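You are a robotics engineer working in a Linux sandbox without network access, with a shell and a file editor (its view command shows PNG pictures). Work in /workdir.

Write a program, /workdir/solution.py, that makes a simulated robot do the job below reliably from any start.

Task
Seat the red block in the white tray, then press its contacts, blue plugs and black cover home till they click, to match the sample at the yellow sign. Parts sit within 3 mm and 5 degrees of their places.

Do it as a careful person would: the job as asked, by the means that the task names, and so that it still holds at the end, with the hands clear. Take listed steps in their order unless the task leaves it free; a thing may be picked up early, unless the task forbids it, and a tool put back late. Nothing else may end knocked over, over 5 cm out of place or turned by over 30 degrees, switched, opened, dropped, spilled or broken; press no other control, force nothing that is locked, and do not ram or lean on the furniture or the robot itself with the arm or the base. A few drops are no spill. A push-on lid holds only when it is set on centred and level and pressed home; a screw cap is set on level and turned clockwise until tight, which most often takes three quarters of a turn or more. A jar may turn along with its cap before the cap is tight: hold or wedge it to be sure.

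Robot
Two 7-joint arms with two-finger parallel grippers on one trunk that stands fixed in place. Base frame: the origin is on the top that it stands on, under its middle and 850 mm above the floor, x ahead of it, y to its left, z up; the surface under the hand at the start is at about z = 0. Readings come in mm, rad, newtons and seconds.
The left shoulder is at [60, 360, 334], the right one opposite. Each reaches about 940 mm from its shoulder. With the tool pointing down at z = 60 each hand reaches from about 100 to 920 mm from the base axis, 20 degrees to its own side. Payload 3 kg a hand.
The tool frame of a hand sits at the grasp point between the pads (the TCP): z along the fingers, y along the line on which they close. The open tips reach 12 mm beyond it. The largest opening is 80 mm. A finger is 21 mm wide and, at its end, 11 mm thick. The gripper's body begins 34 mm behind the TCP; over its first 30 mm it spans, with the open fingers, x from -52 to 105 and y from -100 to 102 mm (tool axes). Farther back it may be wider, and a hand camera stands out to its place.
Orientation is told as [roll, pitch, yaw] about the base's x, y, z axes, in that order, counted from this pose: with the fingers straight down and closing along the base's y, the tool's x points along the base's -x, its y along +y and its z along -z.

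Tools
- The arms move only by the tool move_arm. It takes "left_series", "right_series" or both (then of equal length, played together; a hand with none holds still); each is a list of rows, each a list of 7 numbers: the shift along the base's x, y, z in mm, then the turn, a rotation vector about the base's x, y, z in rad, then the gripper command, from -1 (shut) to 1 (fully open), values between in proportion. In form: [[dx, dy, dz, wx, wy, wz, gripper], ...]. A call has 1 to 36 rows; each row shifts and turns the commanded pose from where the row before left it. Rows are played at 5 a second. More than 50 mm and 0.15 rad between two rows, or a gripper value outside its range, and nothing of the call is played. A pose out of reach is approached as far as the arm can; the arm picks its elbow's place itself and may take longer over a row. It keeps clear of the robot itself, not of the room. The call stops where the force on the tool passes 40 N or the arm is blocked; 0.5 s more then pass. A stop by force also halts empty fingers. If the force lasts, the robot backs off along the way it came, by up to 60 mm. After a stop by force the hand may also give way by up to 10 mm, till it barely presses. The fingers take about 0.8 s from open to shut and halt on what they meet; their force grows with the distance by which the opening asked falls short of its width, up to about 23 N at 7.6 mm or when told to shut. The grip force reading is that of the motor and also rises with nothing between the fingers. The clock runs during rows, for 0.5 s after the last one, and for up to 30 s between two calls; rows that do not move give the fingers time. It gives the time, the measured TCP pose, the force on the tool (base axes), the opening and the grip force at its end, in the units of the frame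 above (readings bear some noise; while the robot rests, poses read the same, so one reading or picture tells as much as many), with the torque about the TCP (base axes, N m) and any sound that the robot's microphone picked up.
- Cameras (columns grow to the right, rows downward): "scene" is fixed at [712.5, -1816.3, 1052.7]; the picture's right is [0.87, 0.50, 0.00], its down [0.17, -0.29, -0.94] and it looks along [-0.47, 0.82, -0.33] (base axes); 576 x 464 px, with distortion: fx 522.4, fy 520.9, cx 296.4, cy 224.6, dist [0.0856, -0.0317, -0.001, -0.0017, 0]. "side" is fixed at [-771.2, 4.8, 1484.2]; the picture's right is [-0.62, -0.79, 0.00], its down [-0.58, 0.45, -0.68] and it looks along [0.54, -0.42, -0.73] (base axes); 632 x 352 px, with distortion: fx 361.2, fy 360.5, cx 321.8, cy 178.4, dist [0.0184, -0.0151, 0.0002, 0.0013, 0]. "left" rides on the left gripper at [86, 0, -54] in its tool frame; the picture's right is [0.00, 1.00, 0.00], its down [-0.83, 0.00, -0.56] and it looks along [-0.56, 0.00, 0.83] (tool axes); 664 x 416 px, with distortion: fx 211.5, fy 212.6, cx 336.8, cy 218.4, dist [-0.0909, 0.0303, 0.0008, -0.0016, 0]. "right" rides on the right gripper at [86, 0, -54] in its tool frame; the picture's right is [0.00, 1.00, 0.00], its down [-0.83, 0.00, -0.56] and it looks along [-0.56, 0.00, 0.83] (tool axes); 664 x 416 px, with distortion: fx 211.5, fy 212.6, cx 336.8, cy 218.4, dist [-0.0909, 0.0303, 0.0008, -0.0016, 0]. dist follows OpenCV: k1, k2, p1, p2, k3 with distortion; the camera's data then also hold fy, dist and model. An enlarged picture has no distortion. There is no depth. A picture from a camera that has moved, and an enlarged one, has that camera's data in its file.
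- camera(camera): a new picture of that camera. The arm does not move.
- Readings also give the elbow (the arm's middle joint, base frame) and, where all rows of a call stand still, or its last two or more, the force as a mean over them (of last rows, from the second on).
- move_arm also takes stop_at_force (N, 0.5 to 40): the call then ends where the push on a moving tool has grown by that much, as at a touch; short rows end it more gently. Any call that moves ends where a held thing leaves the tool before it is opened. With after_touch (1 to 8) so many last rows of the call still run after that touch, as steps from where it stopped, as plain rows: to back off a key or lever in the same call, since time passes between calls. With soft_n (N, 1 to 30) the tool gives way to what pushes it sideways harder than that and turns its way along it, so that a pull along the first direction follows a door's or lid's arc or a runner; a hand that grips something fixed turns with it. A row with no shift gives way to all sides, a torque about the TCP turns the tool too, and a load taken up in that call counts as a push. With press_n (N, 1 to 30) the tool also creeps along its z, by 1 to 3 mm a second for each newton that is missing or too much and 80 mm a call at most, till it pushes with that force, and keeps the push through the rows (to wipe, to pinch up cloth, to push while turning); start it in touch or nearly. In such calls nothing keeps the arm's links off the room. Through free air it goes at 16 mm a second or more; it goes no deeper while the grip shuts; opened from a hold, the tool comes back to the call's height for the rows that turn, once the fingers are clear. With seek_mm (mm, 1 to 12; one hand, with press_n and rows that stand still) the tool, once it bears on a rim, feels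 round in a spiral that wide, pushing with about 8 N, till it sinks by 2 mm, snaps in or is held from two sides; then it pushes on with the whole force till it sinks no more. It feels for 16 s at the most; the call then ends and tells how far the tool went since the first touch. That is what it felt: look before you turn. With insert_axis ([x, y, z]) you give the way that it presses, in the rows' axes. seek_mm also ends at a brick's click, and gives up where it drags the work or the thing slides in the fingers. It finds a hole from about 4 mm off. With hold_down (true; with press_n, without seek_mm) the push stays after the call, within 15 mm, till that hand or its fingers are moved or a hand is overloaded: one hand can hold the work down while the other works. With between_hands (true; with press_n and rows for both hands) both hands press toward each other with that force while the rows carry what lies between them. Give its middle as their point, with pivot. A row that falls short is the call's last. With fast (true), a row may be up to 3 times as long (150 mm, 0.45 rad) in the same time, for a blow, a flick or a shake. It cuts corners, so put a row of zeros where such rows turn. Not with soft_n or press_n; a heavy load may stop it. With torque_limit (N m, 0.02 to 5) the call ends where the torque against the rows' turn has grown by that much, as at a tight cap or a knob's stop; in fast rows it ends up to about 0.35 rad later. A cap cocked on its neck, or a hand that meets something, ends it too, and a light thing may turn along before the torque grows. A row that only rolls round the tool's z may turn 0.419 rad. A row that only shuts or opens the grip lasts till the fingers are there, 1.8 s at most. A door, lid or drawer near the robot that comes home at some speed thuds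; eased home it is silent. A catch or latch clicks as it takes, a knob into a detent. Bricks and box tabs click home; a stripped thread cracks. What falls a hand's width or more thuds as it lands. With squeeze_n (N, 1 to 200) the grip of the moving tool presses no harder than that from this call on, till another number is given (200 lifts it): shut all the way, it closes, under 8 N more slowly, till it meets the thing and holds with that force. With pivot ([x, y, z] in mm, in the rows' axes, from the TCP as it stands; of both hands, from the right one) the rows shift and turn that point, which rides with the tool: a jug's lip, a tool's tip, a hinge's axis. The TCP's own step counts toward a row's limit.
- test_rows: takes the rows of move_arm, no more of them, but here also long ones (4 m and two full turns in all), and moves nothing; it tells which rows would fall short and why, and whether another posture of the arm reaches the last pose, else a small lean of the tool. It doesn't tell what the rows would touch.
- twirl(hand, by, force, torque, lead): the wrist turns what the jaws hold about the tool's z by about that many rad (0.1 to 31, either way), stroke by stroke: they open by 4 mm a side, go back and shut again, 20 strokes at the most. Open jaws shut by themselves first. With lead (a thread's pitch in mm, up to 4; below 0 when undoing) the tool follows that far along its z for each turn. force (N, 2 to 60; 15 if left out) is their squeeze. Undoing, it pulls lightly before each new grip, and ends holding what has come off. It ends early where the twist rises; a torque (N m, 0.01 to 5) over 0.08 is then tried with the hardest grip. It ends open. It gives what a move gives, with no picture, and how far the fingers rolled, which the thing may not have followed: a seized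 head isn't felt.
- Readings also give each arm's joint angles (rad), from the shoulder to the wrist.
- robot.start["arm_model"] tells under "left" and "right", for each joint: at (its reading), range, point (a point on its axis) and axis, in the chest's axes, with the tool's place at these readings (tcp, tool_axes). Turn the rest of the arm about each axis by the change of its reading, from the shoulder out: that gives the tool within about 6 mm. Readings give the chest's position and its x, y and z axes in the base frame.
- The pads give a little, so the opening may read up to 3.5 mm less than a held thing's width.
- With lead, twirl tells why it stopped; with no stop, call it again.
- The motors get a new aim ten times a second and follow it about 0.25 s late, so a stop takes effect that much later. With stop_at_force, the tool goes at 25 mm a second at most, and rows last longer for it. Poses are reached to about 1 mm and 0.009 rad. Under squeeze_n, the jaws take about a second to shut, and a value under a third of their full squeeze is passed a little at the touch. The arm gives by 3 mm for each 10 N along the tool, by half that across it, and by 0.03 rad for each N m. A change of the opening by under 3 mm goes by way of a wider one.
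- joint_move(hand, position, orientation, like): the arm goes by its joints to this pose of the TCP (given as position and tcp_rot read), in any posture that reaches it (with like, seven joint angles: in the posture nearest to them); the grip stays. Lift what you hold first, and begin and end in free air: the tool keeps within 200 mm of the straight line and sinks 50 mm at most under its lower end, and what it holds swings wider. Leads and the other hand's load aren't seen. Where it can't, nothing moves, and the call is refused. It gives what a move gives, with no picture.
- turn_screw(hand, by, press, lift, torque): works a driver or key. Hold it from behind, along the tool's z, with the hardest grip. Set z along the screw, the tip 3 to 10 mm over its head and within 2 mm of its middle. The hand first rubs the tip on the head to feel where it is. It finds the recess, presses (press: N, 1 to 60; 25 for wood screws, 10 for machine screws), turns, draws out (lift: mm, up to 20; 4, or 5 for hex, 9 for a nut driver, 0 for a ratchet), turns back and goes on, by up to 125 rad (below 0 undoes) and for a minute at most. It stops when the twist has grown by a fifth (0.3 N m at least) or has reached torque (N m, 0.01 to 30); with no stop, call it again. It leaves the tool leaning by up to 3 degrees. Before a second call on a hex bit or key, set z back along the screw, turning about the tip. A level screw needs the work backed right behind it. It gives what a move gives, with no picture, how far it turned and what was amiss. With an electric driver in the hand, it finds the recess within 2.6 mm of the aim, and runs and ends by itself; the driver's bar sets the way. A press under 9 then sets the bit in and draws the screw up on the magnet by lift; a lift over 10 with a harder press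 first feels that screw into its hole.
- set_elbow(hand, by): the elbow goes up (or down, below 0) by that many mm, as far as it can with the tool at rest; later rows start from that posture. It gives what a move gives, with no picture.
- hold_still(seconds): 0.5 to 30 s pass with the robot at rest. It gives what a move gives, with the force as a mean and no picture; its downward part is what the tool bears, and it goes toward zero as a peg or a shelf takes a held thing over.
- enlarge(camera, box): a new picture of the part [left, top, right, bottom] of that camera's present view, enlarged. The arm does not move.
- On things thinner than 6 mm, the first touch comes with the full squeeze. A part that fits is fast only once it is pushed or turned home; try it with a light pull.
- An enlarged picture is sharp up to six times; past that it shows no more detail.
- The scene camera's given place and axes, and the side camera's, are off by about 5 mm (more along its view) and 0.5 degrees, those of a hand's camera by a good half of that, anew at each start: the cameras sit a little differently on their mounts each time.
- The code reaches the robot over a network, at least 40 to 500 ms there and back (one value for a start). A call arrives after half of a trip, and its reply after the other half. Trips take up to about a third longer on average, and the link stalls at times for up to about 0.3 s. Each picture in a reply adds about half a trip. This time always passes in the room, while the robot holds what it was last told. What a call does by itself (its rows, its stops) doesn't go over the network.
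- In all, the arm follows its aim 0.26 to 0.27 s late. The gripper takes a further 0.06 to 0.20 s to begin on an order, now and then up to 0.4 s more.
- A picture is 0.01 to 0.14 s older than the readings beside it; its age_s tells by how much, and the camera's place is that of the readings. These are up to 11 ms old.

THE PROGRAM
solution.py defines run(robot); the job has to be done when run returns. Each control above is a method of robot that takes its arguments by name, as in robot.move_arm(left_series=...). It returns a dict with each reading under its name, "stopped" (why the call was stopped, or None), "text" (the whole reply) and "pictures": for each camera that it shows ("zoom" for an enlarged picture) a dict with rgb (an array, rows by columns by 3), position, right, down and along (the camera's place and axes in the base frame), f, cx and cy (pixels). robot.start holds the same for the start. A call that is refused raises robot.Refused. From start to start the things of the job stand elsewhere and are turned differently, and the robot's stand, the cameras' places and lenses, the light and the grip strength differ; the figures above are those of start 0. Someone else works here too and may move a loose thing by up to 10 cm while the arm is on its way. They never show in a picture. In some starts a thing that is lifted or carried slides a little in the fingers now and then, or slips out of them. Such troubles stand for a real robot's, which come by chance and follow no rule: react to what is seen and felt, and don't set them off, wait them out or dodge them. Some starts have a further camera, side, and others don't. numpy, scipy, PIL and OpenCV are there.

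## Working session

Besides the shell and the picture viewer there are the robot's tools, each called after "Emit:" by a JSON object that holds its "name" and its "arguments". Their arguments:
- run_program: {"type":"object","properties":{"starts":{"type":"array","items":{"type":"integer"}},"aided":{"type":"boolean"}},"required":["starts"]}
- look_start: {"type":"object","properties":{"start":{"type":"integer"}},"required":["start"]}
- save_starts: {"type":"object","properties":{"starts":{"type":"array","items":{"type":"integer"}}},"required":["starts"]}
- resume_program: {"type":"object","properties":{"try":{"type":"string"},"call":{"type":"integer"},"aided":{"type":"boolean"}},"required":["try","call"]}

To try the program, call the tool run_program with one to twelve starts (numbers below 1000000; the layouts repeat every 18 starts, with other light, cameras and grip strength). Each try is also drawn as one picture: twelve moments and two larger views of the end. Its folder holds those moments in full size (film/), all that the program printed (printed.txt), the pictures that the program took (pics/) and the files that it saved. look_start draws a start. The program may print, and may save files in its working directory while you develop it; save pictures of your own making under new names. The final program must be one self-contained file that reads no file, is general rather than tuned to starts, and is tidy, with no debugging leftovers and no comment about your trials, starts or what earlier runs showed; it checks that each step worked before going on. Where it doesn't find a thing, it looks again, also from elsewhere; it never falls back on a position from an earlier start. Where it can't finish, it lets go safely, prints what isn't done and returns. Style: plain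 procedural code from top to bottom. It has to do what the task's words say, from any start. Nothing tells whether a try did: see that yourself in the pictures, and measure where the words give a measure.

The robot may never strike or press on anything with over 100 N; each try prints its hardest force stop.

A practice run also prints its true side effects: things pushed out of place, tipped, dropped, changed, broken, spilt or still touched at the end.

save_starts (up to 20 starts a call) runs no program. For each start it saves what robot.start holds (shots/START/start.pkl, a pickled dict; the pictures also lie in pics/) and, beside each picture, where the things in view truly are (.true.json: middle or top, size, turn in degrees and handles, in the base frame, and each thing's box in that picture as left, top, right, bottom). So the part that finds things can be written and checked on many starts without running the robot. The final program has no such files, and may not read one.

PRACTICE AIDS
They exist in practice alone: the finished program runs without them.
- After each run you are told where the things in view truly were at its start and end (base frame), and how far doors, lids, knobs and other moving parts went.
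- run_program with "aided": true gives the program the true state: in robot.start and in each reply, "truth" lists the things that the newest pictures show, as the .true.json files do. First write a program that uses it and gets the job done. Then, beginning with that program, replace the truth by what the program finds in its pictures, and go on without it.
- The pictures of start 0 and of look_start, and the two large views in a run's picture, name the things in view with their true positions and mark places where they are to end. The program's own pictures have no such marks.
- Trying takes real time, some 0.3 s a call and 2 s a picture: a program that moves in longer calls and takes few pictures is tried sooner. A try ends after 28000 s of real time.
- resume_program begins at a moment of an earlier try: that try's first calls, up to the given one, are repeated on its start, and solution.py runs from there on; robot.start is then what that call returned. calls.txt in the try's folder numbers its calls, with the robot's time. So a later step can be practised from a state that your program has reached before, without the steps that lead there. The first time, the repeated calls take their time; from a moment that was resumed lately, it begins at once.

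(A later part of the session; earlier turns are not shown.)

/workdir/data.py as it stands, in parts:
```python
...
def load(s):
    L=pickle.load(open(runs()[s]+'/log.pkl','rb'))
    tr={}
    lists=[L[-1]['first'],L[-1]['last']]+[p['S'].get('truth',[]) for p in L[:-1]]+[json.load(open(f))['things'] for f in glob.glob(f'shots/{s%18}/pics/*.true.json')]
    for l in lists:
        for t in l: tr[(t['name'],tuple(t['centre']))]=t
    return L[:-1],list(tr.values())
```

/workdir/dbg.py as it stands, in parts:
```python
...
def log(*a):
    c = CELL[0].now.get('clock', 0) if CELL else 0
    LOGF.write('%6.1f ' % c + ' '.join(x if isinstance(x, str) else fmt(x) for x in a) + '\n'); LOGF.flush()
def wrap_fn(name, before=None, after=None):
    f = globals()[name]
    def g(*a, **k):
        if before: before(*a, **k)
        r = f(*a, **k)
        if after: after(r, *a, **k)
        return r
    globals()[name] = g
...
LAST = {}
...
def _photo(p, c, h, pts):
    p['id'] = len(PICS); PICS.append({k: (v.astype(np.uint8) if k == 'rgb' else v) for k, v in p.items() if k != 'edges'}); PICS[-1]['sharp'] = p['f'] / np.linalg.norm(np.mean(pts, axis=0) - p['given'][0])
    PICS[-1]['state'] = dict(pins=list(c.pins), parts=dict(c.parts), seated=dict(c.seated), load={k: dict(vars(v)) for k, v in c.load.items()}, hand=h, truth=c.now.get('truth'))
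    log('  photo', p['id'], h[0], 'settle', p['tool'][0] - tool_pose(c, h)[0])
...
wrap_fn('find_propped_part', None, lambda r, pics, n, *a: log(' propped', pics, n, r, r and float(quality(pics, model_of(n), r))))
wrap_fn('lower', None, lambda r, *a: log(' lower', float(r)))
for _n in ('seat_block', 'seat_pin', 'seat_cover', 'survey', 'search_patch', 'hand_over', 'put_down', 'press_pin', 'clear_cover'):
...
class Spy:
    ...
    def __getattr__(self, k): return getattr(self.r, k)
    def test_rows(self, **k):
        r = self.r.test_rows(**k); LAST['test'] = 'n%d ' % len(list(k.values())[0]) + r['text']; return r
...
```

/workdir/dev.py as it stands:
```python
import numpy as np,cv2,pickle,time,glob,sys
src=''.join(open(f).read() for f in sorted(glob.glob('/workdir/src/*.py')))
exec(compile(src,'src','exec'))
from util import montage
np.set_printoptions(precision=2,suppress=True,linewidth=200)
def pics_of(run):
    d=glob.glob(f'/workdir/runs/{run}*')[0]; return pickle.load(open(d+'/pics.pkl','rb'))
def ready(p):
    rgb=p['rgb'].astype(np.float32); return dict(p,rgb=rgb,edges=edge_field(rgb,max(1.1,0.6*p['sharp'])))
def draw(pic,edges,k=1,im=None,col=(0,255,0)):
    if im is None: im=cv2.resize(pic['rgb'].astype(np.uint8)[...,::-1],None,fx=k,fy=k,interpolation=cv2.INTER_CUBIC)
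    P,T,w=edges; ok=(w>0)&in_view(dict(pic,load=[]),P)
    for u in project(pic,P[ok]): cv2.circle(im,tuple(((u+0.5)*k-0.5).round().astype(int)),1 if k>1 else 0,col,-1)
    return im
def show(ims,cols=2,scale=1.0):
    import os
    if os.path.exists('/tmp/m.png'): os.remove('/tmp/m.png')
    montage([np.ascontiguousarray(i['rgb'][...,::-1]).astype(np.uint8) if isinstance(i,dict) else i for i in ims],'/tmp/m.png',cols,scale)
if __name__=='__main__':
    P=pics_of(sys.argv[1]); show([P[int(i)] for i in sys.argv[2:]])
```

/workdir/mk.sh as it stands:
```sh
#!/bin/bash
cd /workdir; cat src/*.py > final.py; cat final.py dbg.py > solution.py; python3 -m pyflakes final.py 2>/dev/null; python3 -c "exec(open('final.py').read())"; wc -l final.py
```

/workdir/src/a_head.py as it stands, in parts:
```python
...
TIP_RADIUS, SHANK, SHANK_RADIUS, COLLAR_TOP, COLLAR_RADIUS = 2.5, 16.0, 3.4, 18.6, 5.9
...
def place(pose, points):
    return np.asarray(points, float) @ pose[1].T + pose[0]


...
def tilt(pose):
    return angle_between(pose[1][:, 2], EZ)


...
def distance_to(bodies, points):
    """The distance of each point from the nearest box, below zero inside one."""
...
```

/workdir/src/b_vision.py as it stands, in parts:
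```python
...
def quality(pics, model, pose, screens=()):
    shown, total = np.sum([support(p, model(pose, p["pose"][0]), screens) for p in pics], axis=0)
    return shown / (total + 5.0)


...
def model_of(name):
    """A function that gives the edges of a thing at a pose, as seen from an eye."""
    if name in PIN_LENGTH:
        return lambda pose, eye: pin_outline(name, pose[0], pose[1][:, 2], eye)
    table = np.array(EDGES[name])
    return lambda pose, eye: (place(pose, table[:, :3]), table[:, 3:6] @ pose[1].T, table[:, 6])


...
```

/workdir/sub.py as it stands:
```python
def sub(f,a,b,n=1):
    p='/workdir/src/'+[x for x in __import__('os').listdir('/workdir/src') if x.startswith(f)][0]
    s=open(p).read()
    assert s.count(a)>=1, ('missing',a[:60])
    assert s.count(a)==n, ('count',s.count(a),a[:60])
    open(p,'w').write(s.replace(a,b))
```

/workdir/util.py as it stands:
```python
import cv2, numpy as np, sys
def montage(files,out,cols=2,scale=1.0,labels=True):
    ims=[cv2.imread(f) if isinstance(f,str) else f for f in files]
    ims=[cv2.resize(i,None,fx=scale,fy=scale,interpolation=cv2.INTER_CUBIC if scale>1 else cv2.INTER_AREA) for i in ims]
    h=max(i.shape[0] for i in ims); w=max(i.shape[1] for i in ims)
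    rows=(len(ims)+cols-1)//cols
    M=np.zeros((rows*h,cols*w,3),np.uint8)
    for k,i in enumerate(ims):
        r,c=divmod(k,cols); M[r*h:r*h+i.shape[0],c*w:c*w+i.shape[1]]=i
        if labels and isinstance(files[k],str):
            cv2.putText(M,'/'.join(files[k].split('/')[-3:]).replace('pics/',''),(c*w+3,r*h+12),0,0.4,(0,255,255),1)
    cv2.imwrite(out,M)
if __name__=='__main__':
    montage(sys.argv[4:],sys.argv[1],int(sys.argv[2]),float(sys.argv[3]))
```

```bash
cd /workdir && cat > e13.py <<'EOF'
from sub import sub
sub('c','''        score = min(quality(whole, model_of(kind), pose, screens), 1.7 * quality(pics, model_of(kind), pose, screens))
        if tilt(pose) < 45:
            return score
        return score * (distance_to(taken, place(pose, [[0, 0, 4], [0, 0, SHANK], [0, 0, 34]])).min() > 2.0) - 0.06
''','''        shown, own = (quality(views, model_of(kind), pose, screens) for views in (whole, pics))
        if tilt(pose) < 45:
            return min(shown, 1.7 * own)
        free = distance_to(taken, place(pose, [[0, 0, 4], [0, 0, SHANK], [0, 0, 34]])).min() > 2.0
        return free * min(shown, 1.3 * own) - 0.06
''')
EOF
python3 e13.py
python3 - <<'EOF'
s=open('/workdir/dbg.py').read()
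s=s.replace("(v.astype(np.uint8) if k == 'rgb' else v)","(cv2.imencode('.png', v.astype(np.uint8))[1] if k == 'rgb' else v)")
s=s.replace("wrap_fn('lower',","""wrap_fn('unwind', lambda c, h: abs(c.now[h + '_joint angles'][2]) > 1.2 and log(' unwind', h, str(c.now[h + '_joint angles'])), lambda r, c, h: 'joint' in LAST.get('op', '') and log(' unwound', LAST.pop('op'), str(c.now[h + '_joint angles']), str(c.now['stopped'])))
wrap_fn('lower',""")
s=s.replace("    def test_rows(self, **k):","""    def joint_move(self, **k):
        LAST['op'] = 'joint'; return self.r.joint_move(**k)
    def test_rows(self, **k):""")
open('/workdir/dbg.py','w').write(s)
s=open('/workdir/dev.py').read()
s=s.replace("return pickle.load(open(d+'/pics.pkl','rb'))","return [dict(p,rgb=cv2.imdecode(p['rgb'],1)) if p['rgb'].ndim<3 else p for p in pickle.load(open(d+'/pics.pkl','rb'))]")
open('/workdir/dev.py','w').write(s)
EOF
./mk.sh; cat rep.py
```

```text
1566 final.py
import sys,glob,re
for d in sorted(glob.glob(f'/workdir/runs/{sys.argv[1]}_*'),key=lambda d:int(d.split('start')[1])):
    print(d.split('/')[-1],' | '.join(l.strip()[:110] for l in open(d+'/printed.txt').read().strip().split('\n')[-14:]))
```

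Emit:
{"name": "run_program", "arguments": {"starts": [216,220,225,226,227,228,229,230,231,232,233,238], "aided": true}}

```text
start 216: the program ran to its end; ended at 484 s after 284 calls; force stops 0; side effects: none; picture: runs/025_start216/film.png
truly, at the start (base frame, mm): white tray middle [415.0, 71.0, 12.0], turned -27.0 degrees; red block middle [563.0, -60.0, 12.0], turned -141.0 degrees; silver contact middle [505.0, -178.0, 21.0], turned 174.0 degrees; gold contact middle [323.0, -94.0, 21.0], turned 111.0 degrees; silver contact middle [414.0, -81.0, 25.0], turned 135.0 degrees; blue plug middle [207.0, 88.0, 19.0], turned 80.0 degrees; silver contact middle [478.0, -161.0, 21.0], turned 143.0 degrees; silver contact middle [401.0, -129.0, 21.0], turned 100.0 degrees; gold contact middle [254.0, 98.0, 21.0], turned -19.0 degrees; black cover middle [306.0, 226.0, 10.0], turned -55.0 degrees; contact rack middle [357.0, -25.0, 10.0], turned 135.0 degrees; hopper lid middle [539.0, -470.0, 140.0], turned to -0.0 degrees (shut 0.0, open 112.0); backlight button middle [653.0, -455.0, 34.0], slid to -0.0 (shut 0.0, open 4.0); straight pin middle [423.0, -571.0, 110.0], turned 73.0 degrees; straight pin middle [434.0, -581.0, 110.0], turned -177.0 degrees; straight pin middle [434.0, -584.0, 110.0], turned -180.0 degrees
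truly, at the end (base frame, mm): white tray middle [415.0, 71.0, 12.0], turned -27.0 degrees; red block middle [415.0, 71.0, 27.0], turned -27.0 degrees; silver contact middle [421.0, 54.0, 44.0], turned -74.0 degrees; gold contact middle [399.0, 66.0, 44.0], turned -122.0 degrees; silver contact middle [432.0, 77.0, 44.0], turned -161.0 degrees; blue plug middle [443.0, 43.0, 42.0], turned -81.0 degrees; blue plug middle [388.0, 99.0, 42.0], turned 54.0 degrees; silver contact middle [376.0, 77.0, 44.0], turned 158.0 degrees; silver contact middle [410.0, 88.0, 44.0], turned 104.0 degrees; gold contact middle [454.0, 65.0, 44.0], turned -16.0 degrees; black cover middle [415.0, 71.0, 40.0], turned -27.0 degrees; hopper lid middle [539.0, -470.0, 140.0], turned to -0.0 degrees (shut 0.0, open 112.0); backlight button middle [653.0, -455.0, 34.0], slid to -0.0 (shut 0.0, open 4.0)
truly, parts that move: hopper lid turns from 0 (shut) to 112 (open) degrees: -0 at the start, -0 to -0 on the way, -0 at the end; backlight button slides from 0 (shut) to 4 (open) mm: -0 at the start, -0 to -0 on the way, -0 at the end
483 Done.
real 1015 cpu 130 pics 66 clicks 9

start 220: the program ran to its end; ended at 469 s after 330 calls; force stops 0; side effects: none; picture: runs/025_start220/film.png
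truly, at the start (base frame, mm): white tray middle [350.0, -232.0, 12.0], turned 167.0 degrees; red block middle [346.0, -447.0, 12.0], turned 77.0 degrees; silver contact middle [250.0, -343.0, 21.0], turned -62.0 degrees; gold contact middle [149.0, -70.0, 21.0], turned 9.0 degrees; silver contact middle [394.0, -351.0, 21.0], turned -26.0 degrees; blue plug middle [194.0, -92.0, 19.0], turned 66.0 degrees; blue plug middle [170.0, -12.0, 19.0], turned -164.0 degrees; silver contact middle [176.0, -261.0, 21.0], turned 126.0 degrees; silver contact middle [183.0, -163.0, 6.0], turned -94.0 degrees; gold contact middle [267.0, -115.0, 21.0], turned 86.0 degrees; black cover middle [362.0, -63.0, 10.0], turned 27.0 degrees; backlight button middle [140.0, -683.0, 34.0], slid to -0.0 (shut 0.0, open 4.0); contact rack middle [235.0, -170.0, 10.0], turned 90.0 degrees
truly, at the end (base frame, mm): white tray middle [350.0, -232.0, 12.0], turned 167.0 degrees; red block middle [350.0, -232.0, 27.0], turned 167.0 degrees; silver contact middle [341.0, -217.0, 44.0], turned -61.0 degrees; gold contact middle [365.0, -223.0, 44.0], turned -18.0 degrees; silver contact middle [335.0, -242.0, 44.0], turned -6.0 degrees; blue plug middle [316.0, -212.0, 42.0], turned 112.0 degrees; blue plug middle [384.0, -253.0, 42.0], turned 109.0 degrees; silver contact middle [390.0, -229.0, 44.0], turned 141.0 degrees; silver contact middle [360.0, -247.0, 44.0], turned -48.0 degrees; gold contact middle [311.0, -236.0, 44.0], turned 72.0 degrees; black cover middle [350.0, -232.0, 40.0], turned -13.0 degrees; hand press lever middle [444.0, 865.0, 278.0], turned to -0.0 degrees (shut 0.0, open 72.0); hand press ram middle [470.0, 820.0, 153.0], slid to 0.0 (shut 0.0, open 22.0);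 steel stud middle [655.0, 770.0, 31.0], slid to 0.0 (shut 0.0, open 6.0)
truly, parts that move: backlight button slides from 0 (shut) to 4 (open) mm: -0 at the start, -0 to -0 on the way, -0 at the end; hand press lever turns from 0 (shut) to 72 (open) degrees: -0 at the start, -0 to -0 on the way, -0 at the end; steel stud slides from 0 (shut) to 6 (open) mm: 0 at the start, 0 to 0 on the way, 0 at the end; hand press ram slides from 0 (shut) to 22 (open) mm: 0 at the start, 0 to 0 on the way, 0 at the end
469 Done.
real 1012 cpu 129 pics 65 clicks 9

start 225: the program ran to its end; ended at 379 s after 251 calls; force stops 0; side effects: none; picture: runs/025_start225/film.png
truly, at the start (base frame, mm): white tray middle [469.0, 75.0, 12.0], turned 146.0 degrees; red block middle [571.0, -37.0, 12.0], turned -136.0 degrees; silver contact middle [408.0, -139.0, 21.0], turned -84.0 degrees; gold contact middle [382.0, -67.0, 21.0], turned 33.0 degrees; silver contact middle [452.0, -119.0, 21.0], turned 159.0 degrees; blue plug middle [275.0, 69.0, 19.0], turned -30.0 degrees; silver contact middle [406.0, -93.0, 21.0], turned 111.0 degrees; silver contact middle [330.0, -94.0, 21.0], turned 50.0 degrees; gold contact middle [347.0, 123.0, 21.0], turned -62.0 degrees; black cover middle [383.0, 217.0, 10.0], turned -46.0 degrees; hopper lid middle [574.0, -434.0, 140.0], turned to -0.0 degrees (shut 0.0, open 112.0); backlight button middle [688.0, -420.0, 34.0], slid to -0.0 (shut 0.0, open 4.0); contact rack middle [392.0, 11.0, 10.0], turned 135.0 degrees; straight pin middle [469.0, -546.0, 110.0], turned -177.0 degrees; straight pin middle [469.0, -549.0, 110.0], turned -180.0 degrees; straight pin middle [443.0, -537.0, 110.0], turned 100.0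 degrees
truly, at the end (base frame, mm): white tray middle [469.0, 75.0, 12.0], turned 146.0 degrees; red block middle [469.0, 76.0, 27.0], turned 146.0 degrees; silver contact middle [466.0, 93.0, 44.0], turned -60.0 degrees; gold contact middle [486.0, 79.0, 44.0], turned 164.0 degrees; silver contact middle [507.0, 65.0, 44.0], turned -173.0 degrees; blue plug middle [445.0, 107.0, 42.0], turned 75.0 degrees; blue plug middle [493.0, 44.0, 42.0], turned -34.0 degrees; silver contact middle [472.0, 58.0, 44.0], turned 45.0 degrees; silver contact middle [451.0, 72.0, 44.0], turned 107.0 degrees; gold contact middle [431.0, 86.0, 44.0], turned -37.0 degrees; black cover middle [469.0, 76.0, 40.0], turned -34.0 degrees; hopper lid middle [574.0, -434.0, 140.0], turned to -0.0 degrees (shut 0.0, open 112.0); backlight button middle [688.0, -420.0, 34.0], slid to -0.0 (shut 0.0, open 4.0)
truly, parts that move: hopper lid turns from 0 (shut) to 112 (open) degrees: -0 at the start, -0 to -0 on the way, -0 at the end; backlight button slides from 0 (shut) to 4 (open) mm: -0 at the start, -0 to -0 on the way, -0 at the end
379 Done.
real 862 cpu 110 pics 57 clicks 9

start 226: the program ran to its end; ended at 385 s after 249 calls; force stops 0; side effects: none; picture: runs/025_start226/film.png
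truly, at the start (base frame, mm): white tray middle [486.0, 23.0, 12.0], turned -143.0 degrees; red block middle [578.0, -119.0, 12.0], turned 100.0 degrees; silver contact middle [425.0, -163.0, 21.0], turned 67.0 degrees; gold contact middle [346.0, -13.0, 25.0], turned 135.0 degrees; silver contact middle [414.0, -81.0, 25.0], turned 135.0 degrees; blue plug middle [407.0, 55.0, 19.0], turned 84.0 degrees; silver contact middle [328.0, -112.0, 21.0], turned 160.0 degrees; silver contact middle [308.0, -50.0, 21.0], turned 41.0 degrees; gold contact middle [435.0, 79.0, 21.0], turned -137.0 degrees; black cover middle [363.0, 144.0, 10.0], turned -126.0 degrees; hopper lid middle [539.0, -470.0, 140.0], turned to -0.0 degrees (shut 0.0, open 112.0); backlight button middle [653.0, -455.0, 34.0], slid to -0.0 (shut 0.0, open 4.0); bent pin middle [419.0, -556.0, 110.0], turned 45.0 degrees; straight pin middle [434.0, -584.0, 110.0], turned -180.0 degrees; straight pin middle [424.0, -592.0, 110.0], turned 158.0 degrees; straight pin middle [412.0, -594.0, 110.0], turned 90.0 degrees
truly, at the end (base frame, mm): white tray middle [486.0, 23.0, 12.0], turned -143.0 degrees; red block middle [486.0, 23.0, 27.0], turned -143.0 degrees; silver contact middle [509.0, 55.0, 44.0], turned 72.0 degrees; gold contact middle [464.0, -10.0, 44.0], turned 96.0 degrees; silver contact middle [484.0, 5.0, 44.0], turned 98.0 degrees; blue plug middle [524.0, 35.0, 42.0], turned -142.0 degrees; blue plug middle [449.0, 10.0, 42.0], turned 45.0 degrees; silver contact middle [504.0, 20.0, 44.0], turned -163.0 degrees; silver contact middle [469.0, 25.0, 44.0], turned -12.0 degrees; gold contact middle [489.0, 40.0, 44.0], turned -115.0 degrees; black cover middle [486.0, 23.0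, 40.0], turned -143.0 degrees; hopper lid middle [539.0, -470.0, 140.0], turned to -0.0 degrees (shut 0.0, open 112.0); backlight button middle [653.0, -455.0, 34.0], slid to -0.0 (shut 0.0, open 4.0)
truly, parts that move: hopper lid turns from 0 (shut) to 112 (open) degrees: -0 at the start, -0 to -0 on the way, -0 at the end; backlight button slides from 0 (shut) to 4 (open) mm: -0 at the start, -0 to -0 on the way, -0 at the end
385 Done.
real 906 cpu 113 pics 57 clicks 9

start 227: the program ran to its end; ended at 461 s after 280 calls; force stops 0; side effects: none; picture: runs/025_start227/film.png
truly, at the start (base frame, mm): white tray middle [432.0, 63.0, 12.0], turned -64.0 degrees; red block middle [575.0, -137.0, 12.0], turned -102.0 degrees; silver contact middle [507.0, -75.0, 21.0], turned -33.0 degrees; silver contact middle [310.0, -60.0, 21.0], turned -79.0 degrees; blue plug middle [339.0, 40.0, 19.0], turned -127.0 degrees; blue plug middle [299.0, 198.0, 19.0], turned 34.0 degrees; silver contact middle [391.0, -59.0, 25.0], turned 135.0 degrees; silver contact middle [532.0, -5.0, 21.0], turned -55.0 degrees; gold contact middle [243.0, -103.0, 21.0], turned -80.0 degrees; black cover middle [345.0, 148.0, 10.0], turned -136.0 degrees; contact rack middle [357.0, -25.0, 10.0], turned 135.0 degrees; hopper lid middle [539.0, -470.0, 140.0], turned to -0.0 degrees (shut 0.0, open 112.0); backlight button middle [653.0, -455.0, 34.0], slid to -0.0 (shut 0.0, open 4.0)
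truly, at the end (base frame, mm): white tray middle [432.0, 63.0, 12.0], turned -64.0 degrees; red block middle [432.0, 63.0, 27.0], turned -64.0 degrees; silver contact middle [405.0, 91.0, 44.0], turned -6.0 degrees; gold contact middle [460.0, 35.0, 44.0], turned -94.0 degrees; silver contact middle [438.0, 80.0, 44.0], turned -171.0 degrees; blue plug middle [427.0, 102.0, 42.0], turned -99.0 degrees; blue plug middle [438.0, 24.0, 42.0], turned 30.0 degrees; silver contact middle [449.0, 57.0, 44.0], turned 176.0 degrees; silver contact middle [427.0, 46.0, 44.0], turned -45.0 degrees; gold contact middle [416.0, 69.0, 44.0], turned -73.0 degrees; black cover middle [432.0, 63.0, 40.0], turned -64.0 degrees; hopper lid middle [539.0, -470.0, 140.0], turned to -0.0 degrees (shut 0.0, open 112.0); backlight button middle [653.0, -455.0, 34.0], slid to -0.0 (shut 0.0, open 4.0)
truly, parts that move: hopper lid turns from 0 (shut) to 112 (open) degrees: -0 at the start, -0 to -0 on the way, -0 at the end; backlight button slides from 0 (shut) to 4 (open) mm: -0 at the start, -0 to -0 on the way, -0 at the end
92 block: it is no longer where it was
461 Done.
real 976 cpu 137 pics 66 clicks 9

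start 228: the program ran to its end; ended at 418 s after 254 calls; force stops 0; side effects: none; picture: runs/025_start228/film.png
truly, at the start (base frame, mm): white tray middle [467.0, 36.0, 12.0], turned 139.0 degrees; red block middle [542.0, -104.0, 12.0], turned -125.0 degrees; silver contact middle [383.0, -191.0, 21.0], turned 150.0 degrees; gold contact middle [309.0, -36.0, 21.0], turned -2.0 degrees; silver contact middle [437.0, -36.0, 21.0], turned 76.0 degrees; blue plug middle [186.0, 105.0, 19.0], turned -72.0 degrees; blue plug middle [242.0, 7.0, 19.0], turned -9.0 degrees; silver contact middle [463.0, -64.0, 21.0], turned -175.0 degrees; silver contact middle [346.0, -102.0, 21.0], turned -75.0 degrees; gold contact middle [266.0, -86.0, 21.0], turned 104.0 degrees; black cover middle [337.0, 160.0, 10.0], turned -166.0 degrees; hopper lid middle [539.0, -470.0, 140.0], turned to -0.0 degrees (shut 0.0, open 112.0); contact rack middle [357.0, -25.0, 10.0], turned 135.0 degrees; backlight button middle [653.0, -455.0, 34.0], slid to -0.0 (shut 0.0, open 4.0); straight pin middle [434.0, -581.0, 110.0], turned -177.0 degrees; straight pin middle [434.0, -584.0, 110.0], turned -180.0 degrees
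truly, at the end (base frame, mm): white tray middle [467.0, 36.0, 12.0], turned 139.0 degrees; red block middle [467.0, 37.0, 27.0], turned 139.0 degrees; silver contact middle [504.0, 22.0, 44.0], turned -176.0 degrees; gold contact middle [430.0, 52.0, 44.0], turned 76.0 degrees; silver contact middle [466.0, 54.0, 44.0], turned 125.0 degrees; blue plug middle [487.0, 3.0, 42.0], turned 18.0 degrees; blue plug middle [447.0, 71.0, 42.0], turned -66.0 degrees; silver contact middle [468.0, 19.0, 44.0], turned 116.0 degrees; silver contact middle [449.0, 36.0, 44.0], turned -44.0 degrees; gold contact middle [485.0, 38.0, 44.0], turned -148.0 degrees; black cover middle [467.0, 37.0, 40.0], turned 139.0 degrees; hopper lid middle [539.0, -470.0, 140.0], turned to -0.0 degrees (shut 0.0, open 112.0); backlight button middle [653.0, -455.0, 34.0], slid to -0.0 (shut 0.0, open 4.0)
truly, parts that move: hopper lid turns from 0 (shut) to 112 (open) degrees: -0 at the start, -0 to -0 on the way, -0 at the end; backlight button slides from 0 (shut) to 4 (open) mm: -0 at the start, -0 to -0 on the way, -0 at the end
418 Done.
real 886 cpu 111 pics 57 clicks 9

start 229: the program ran to its end; ended at 410 s after 250 calls; force stops 0; side effects: none; picture: runs/025_start229/film.png
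truly, at the start (base frame, mm): white tray middle [451.0, 45.0, 12.0], turned -38.0 degrees; red block middle [569.0, -141.0, 12.0], turned 70.0 degrees; silver contact middle [519.0, -75.0, 21.0], turned -153.0 degrees; gold contact middle [329.0, -53.0, 21.0], turned 175.0 degrees; silver contact middle [409.0, -48.0, 25.0], turned -152.0 degrees; silver contact middle [396.0, -10.0, 21.0], turned 116.0 degrees; silver contact middle [369.0, -65.0, 25.0], turned -27.0 degrees; gold contact middle [401.0, -133.0, 21.0], turned -14.0 degrees; black cover middle [356.0, 139.0, 10.0], turned -127.0 degrees; contact rack middle [357.0, -25.0, 10.0], turned 135.0 degrees; hopper lid middle [539.0, -470.0, 140.0], turned to -0.0 degrees (shut 0.0, open 112.0); backlight button middle [653.0, -455.0, 34.0], slid to -0.0 (shut 0.0, open 4.0)
truly, at the end (base frame, mm): white tray middle [451.0, 45.0, 12.0], turned -38.0 degrees; red block middle [452.0, 45.0, 27.0], turned -38.0 degrees; silver contact middle [414.0, 59.0, 44.0], turned -134.0 degrees; gold contact middle [489.0, 32.0, 44.0], turned -109.0 degrees; silver contact middle [449.0, 63.0, 44.0], turned 153.0 degrees; blue plug middle [473.0, 12.0, 42.0], turned -26.0 degrees; blue plug middle [430.0, 78.0, 42.0], turned 10.0 degrees; silver contact middle [454.0, 28.0, 44.0], turned -163.0 degrees; silver contact middle [469.0, 47.0, 44.0], turned -12.0 degrees; gold contact middle [434.0, 43.0, 44.0], turned 66.0 degrees; black cover middle [452.0, 45.0, 40.0], turned -38.0 degrees; hopper lid middle [539.0, -470.0, 140.0], turned to -0.0 degrees (shut 0.0, open 112.0); backlight button middle [653.0, -455.0, 34.0], slid to -0.0 (shut 0.0, open 4.0)
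truly, parts that move: hopper lid turns from 0 (shut) to 112 (open) degrees: -0 at the start, -0 to -0 on the way, -0 at the end; backlight button slides from 0 (shut) to 4 (open) mm: -0 at the start, -0 to -0 on the way, -0 at the end
410 Done.
real 891 cpu 111 pics 57 clicks 9

start 230: the program ran to its end; ended at 442 s after 264 calls; force stops 0; side effects: none; picture: runs/025_start230/film.png
truly, at the start (base frame, mm): white tray middle [464.0, 42.0, 12.0], turned 137.0 degrees; red block middle [555.0, -94.0, 12.0], turned -110.0 degrees; silver contact middle [341.0, -140.0, 21.0], turned 87.0 degrees; gold contact middle [415.0, -9.0, 21.0], turned -32.0 degrees; silver contact middle [344.0, -70.0, 21.0], turned -154.0 degrees; blue plug middle [225.0, -9.0, 19.0], turned 134.0 degrees; blue plug middle [195.0, 62.0, 19.0], turned -113.0 degrees; silver contact middle [445.0, -52.0, 21.0], turned -72.0 degrees; silver contact middle [293.0, -60.0, 21.0], turned 60.0 degrees; gold contact middle [375.0, 26.0, 21.0], turned -24.0 degrees; black cover middle [337.0, 136.0, 10.0], turned -61.0 degrees; hopper lid middle [539.0, -470.0, 140.0], turned to -0.0 degrees (shut 0.0, open 112.0); backlight button middle [653.0, -455.0, 34.0], slid to -0.0 (shut 0.0, open 4.0); contact rack middle [357.0, -25.0, 10.0], turned 135.0 degrees
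truly, at the end (base frame, mm): white tray middle [464.0, 42.0, 12.0], turned 137.0 degrees; red block middle [465.0, 42.0, 27.0], turned 137.0 degrees; silver contact middle [465.0, 25.0, 44.0], turned 30.0 degrees; gold contact middle [482.0, 43.0, 44.0], turned 75.0 degrees; silver contact middle [464.0, 60.0, 44.0], turned -94.0 degrees; blue plug middle [484.0, 8.0, 42.0], turned 151.0 degrees; blue plug middle [446.0, 77.0, 42.0], turned -143.0 degrees; silver contact middle [501.0, 26.0, 44.0], turned -70.0 degrees; silver contact middle [447.0, 42.0, 44.0], turned 109.0 degrees; gold contact middle [429.0, 59.0, 44.0], turned 67.0 degrees; black cover middle [465.0, 42.0, 40.0], turned -42.0 degrees; hopper lid middle [539.0, -470.0, 140.0], turned to -0.0 degrees (shut 0.0, open 112.0); backlight button middle [653.0, -455.0, 34.0], slid to -0.0 (shut 0.0, open 4.0)
truly, parts that move: hopper lid turns from 0 (shut) to 112 (open) degrees: -0 at the start, -0 to -0 on the way, -0 at the end; backlight button slides from 0 (shut) to 4 (open) mm: -0 at the start, -0 to -0 on the way, -0 at the end
410 cover: it did not go over the pins
442 Done.
real 1002 cpu 112 pics 59 clicks 9

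start 231: the program ran to its end; ended at 1115 s after 611 calls; force stops 1, the hardest at 44 N; side effects: none; picture: runs/025_start231/film.png
truly, at the start (base frame, mm): white tray middle [456.0, 52.0, 12.0], turned 140.0 degrees; red block middle [578.0, -87.0, 12.0], turned -147.0 degrees; silver contact middle [461.0, -178.0, 21.0], turned -90.0 degrees; gold contact middle [289.0, -31.0, 6.0], turned 125.0 degrees; silver contact middle [545.0, -36.0, 21.0], turned 41.0 degrees; blue plug middle [319.0, -58.0, 19.0], turned -55.0 degrees; blue plug middle [225.0, 68.0, 19.0], turned 147.0 degrees; silver contact middle [391.0, -59.0, 25.0], turned 135.0 degrees; silver contact middle [322.0, 98.0, 21.0], turned -61.0 degrees; gold contact middle [483.0, -68.0, 21.0], turned -89.0 degrees; black cover middle [345.0, 172.0, 10.0], turned -59.0 degrees; hopper lid middle [539.0, -470.0, 140.0], turned to -0.0 degrees (shut 0.0, open 112.0); contact rack middle [357.0, -25.0, 10.0], turned 135.0 degrees
truly, at the end (base frame, mm): white tray middle [456.0, 52.0, 12.0], turned 140.0 degrees; red block middle [456.0, 51.0, 27.0], turned 140.0 degrees; silver contact middle [454.0, 69.0, 44.0], turned -56.0 degrees; gold contact middle [419.0, 66.0, 44.0], turned 83.0 degrees; silver contact middle [492.0, 37.0, 44.0], turned 61.0 degrees; blue plug middle [435.0, 85.0, 42.0], turned -77.0 degrees; blue plug middle [476.0, 18.0, 42.0], turned 136.0 degrees; silver contact middle [438.0, 50.0, 44.0], turned 154.0 degrees; silver contact middle [457.0, 34.0, 44.0], turned -131.0 degrees; gold contact middle [473.0, 53.0, 44.0], turned 5.0 degrees; black cover middle [456.0, 51.0, 40.0], turned -40.0 degrees; hopper lid middle [539.0, -470.0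, 140.0], turned to -0.0 degrees (shut 0.0, open 112.0); backlight button middle [653.0, -455.0, 34.0], slid to -0.0 (shut 0.0, open 4.0)
truly, parts that move: hopper lid turns from 0 (shut) to 112 (open) degrees: -0 at the start, -0 to 6.8 on the way, -0 at the end; backlight button slides from 0 (shut) to 4 (open) mm: -0 at the start, -0 to -0 on the way, -0 at the end
640 silver pin 7: the arm was stopped on its way
718 silver pin 7: the arm was stopped on its way
743 silver pin 7: there is no room to take it
1115 Done.
real 2079 cpu 361 pics 157 clicks 9

start 232: the program ran to its end; ended at 400 s after 275 calls; force stops 0; side effects: none; picture: runs/025_start232/film.png
truly, at the start (base frame, mm): white tray middle [483.0, 66.0, 12.0], turned 50.0 degrees; red block middle [599.0, -35.0, 12.0], turned -157.0 degrees; silver contact middle [508.0, -125.0, 21.0], turned 49.0 degrees; gold contact middle [381.0, 22.0, 25.0], turned 135.0 degrees; silver contact middle [435.0, -89.0, 21.0], turned 163.0 degrees; blue plug middle [414.0, 105.0, 19.0], turned 21.0 degrees; silver contact middle [525.0, -3.0, 21.0], turned 51.0 degrees; silver contact middle [372.0, -28.0, 21.0], turned -1.0 degrees; gold contact middle [461.0, 164.0, 21.0], turned 15.0 degrees; black cover middle [341.0, 226.0, 10.0], turned -49.0 degrees; hopper lid middle [574.0, -434.0, 140.0], turned to -0.0 degrees (shut 0.0, open 112.0); contact rack middle [392.0, 11.0, 10.0], turned 135.0 degrees; backlight button middle [688.0, -420.0, 34.0], slid to -0.0 (shut 0.0, open 4.0)
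truly, at the end (base frame, mm): white tray middle [483.0, 66.0, 12.0], turned 50.0 degrees; red block middle [484.0, 66.0, 27.0], turned 50.0 degrees; silver contact middle [466.0, 65.0, 44.0], turned 144.0 degrees; gold contact middle [498.0, 103.0, 44.0], turned 140.0 degrees; silver contact middle [501.0, 68.0, 44.0], turned 169.0 degrees; blue plug middle [517.0, 87.0, 42.0], turned 12.0 degrees; blue plug middle [450.0, 45.0, 42.0], turned 116.0 degrees; silver contact middle [469.0, 30.0, 44.0], turned 58.0 degrees; silver contact middle [482.0, 84.0, 44.0], turned -12.0 degrees; gold contact middle [485.0, 49.0, 44.0], turned 5.0 degrees; black cover middle [484.0, 66.0, 40.0], turned -130.0 degrees; hopper lid middle [574.0, -434.0, 140.0], turned to -0.0 degrees (shut 0.0, open 112.0); backlight button middle [688.0, -420.0, 34.0], slid to -0.0 (shut 0.0, open 4.0)
truly, parts that move: hopper lid turns from 0 (shut) to 112 (open) degrees: -0 at the start, -0 to -0 on the way, -0 at the end; backlight button slides from 0 (shut) to 4 (open) mm: -0 at the start, -0 to -0 on the way, -0 at the end
247 gold pin 8: it is no longer where it was
400 Done.
real 942 cpu 133 pics 63 clicks 9

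start 233: the program ran to its end; ended at 382 s after 256 calls; force stops 0; side effects: none; picture: runs/025_start233/film.png
truly, at the start (base frame, mm): white tray middle [477.0, -71.0, 12.0], turned 135.0 degrees; red block middle [632.0, -219.0, 12.0], turned -179.0 degrees; silver contact middle [485.0, -210.0, 21.0], turned -84.0 degrees; gold contact middle [386.0, -201.0, 21.0], turned -110.0 degrees; silver contact middle [473.0, -159.0, 21.0], turned 44.0 degrees; blue plug middle [275.0, 51.0, 19.0], turned 22.0 degrees; silver contact middle [340.0, -159.0, 21.0], turned -148.0 degrees; silver contact middle [421.0, -112.0, 21.0], turned 25.0 degrees; gold contact middle [385.0, -76.0, 21.0], turned 132.0 degrees; black cover middle [378.0, 21.0, 10.0], turned -146.0 degrees; hopper lid middle [539.0, -540.0, 140.0], turned to -0.0 degrees (shut 0.0, open 112.0); contact rack middle [357.0, -95.0, 10.0], turned 135.0 degrees; backlight button middle [653.0, -526.0, 34.0], slid to -0.0 (shut 0.0, open 4.0); straight pin middle [423.0, -671.0, 110.0], turned 179.0 degrees
truly, at the end (base frame, mm): white tray middle [477.0, -71.0, 12.0], turned 135.0 degrees; red block middle [477.0, -71.0, 27.0], turned 136.0 degrees; silver contact middle [477.0, -53.0, 44.0], turned 20.0 degrees; gold contact middle [495.0, -71.0, 44.0], turned -127.0 degrees; silver contact middle [513.0, -88.0, 44.0], turned 43.0 degrees; blue plug middle [495.0, -106.0, 42.0], turned -28.0 degrees; blue plug middle [459.0, -35.0, 42.0], turned 14.0 degrees; silver contact middle [459.0, -71.0, 44.0], turned -133.0 degrees; silver contact middle [477.0, -88.0, 44.0], turned 26.0 degrees; gold contact middle [442.0, -53.0, 44.0], turned -139.0 degrees; black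 cover middle [477.0, -71.0, 40.0], turned -44.0 degrees; hopper lid middle [539.0, -540.0, 140.0], turned to -0.0 degrees (shut 0.0, open 112.0); backlight button middle [653.0, -526.0, 34.0], slid to -0.0 (shut 0.0, open 4.0)
truly, parts that move: hopper lid turns from 0 (shut) to 112 (open) degrees: -0 at the start, -0 to -0 on the way, -0 at the end; backlight button slides from 0 (shut) to 4 (open) mm: -0 at the start, -0 to -0 on the way, -0 at the end
382 Done.
real 903 cpu 114 pics 59 clicks 9

start 238: the program ran to its end; ended at 555 s after 318 calls; force stops 1, the hardest at 47 N; side effects: none; picture: runs/025_start238/film.png
truly, at the start (base frame, mm): white tray middle [350.0, -232.0, 12.0], turned 167.0 degrees; red block middle [346.0, -447.0, 12.0], turned 77.0 degrees; silver contact middle [250.0, -343.0, 21.0], turned -62.0 degrees; gold contact middle [149.0, -70.0, 21.0], turned 9.0 degrees; silver contact middle [394.0, -351.0, 21.0], turned -26.0 degrees; blue plug middle [194.0, -92.0, 19.0], turned 66.0 degrees; blue plug middle [170.0, -12.0, 19.0], turned -164.0 degrees; silver contact middle [176.0, -261.0, 21.0], turned 126.0 degrees; silver contact middle [183.0, -163.0, 6.0], turned -94.0 degrees; gold contact middle [267.0, -115.0, 21.0], turned 86.0 degrees; black cover middle [362.0, -63.0, 10.0], turned 27.0 degrees; backlight button middle [140.0, -683.0, 34.0], slid to -0.0 (shut 0.0, open 4.0)
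truly, at the end (base frame, mm): white tray middle [350.0, -232.0, 12.0], turned 167.0 degrees; red block middle [351.0, -233.0, 27.0], turned 168.0 degrees; silver contact middle [360.0, -248.0, 44.0], turned 31.0 degrees; gold contact middle [366.0, -223.0, 44.0], turned 103.0 degrees; silver contact middle [390.0, -228.0, 44.0], turned -6.0 degrees; blue plug middle [317.0, -212.0, 42.0], turned 103.0 degrees; blue plug middle [385.0, -253.0, 42.0], turned 109.0 degrees; silver contact middle [341.0, -218.0, 44.0], turned 73.0 degrees; silver contact middle [336.0, -242.0, 44.0], turned -52.0 degrees; gold contact middle [311.0, -237.0, 44.0], turned 81.0 degrees; black cover middle [351.0, -233.0, 40.0], turned -13.0 degrees; hand press ram middle [470.0, 820.0, 153.0], slid to 0.0 (shut 0.0, open 22.0)
truly, parts that move: backlight button slides from 0 (shut) to 4 (open) mm: -0 at the start, -0 to -0 on the way, -0 at the end; hand press ram slides from 0 (shut) to 22 (open) mm: 0 at the start, 0 to 0 on the way, 0 at the end; steel stud slides from 0 (shut) to 6 (open) mm: 0 at the start, 0 to 0 on the way, 0 at the end
555 Done.
real 1130 cpu 125 pics 65 clicks 9
```

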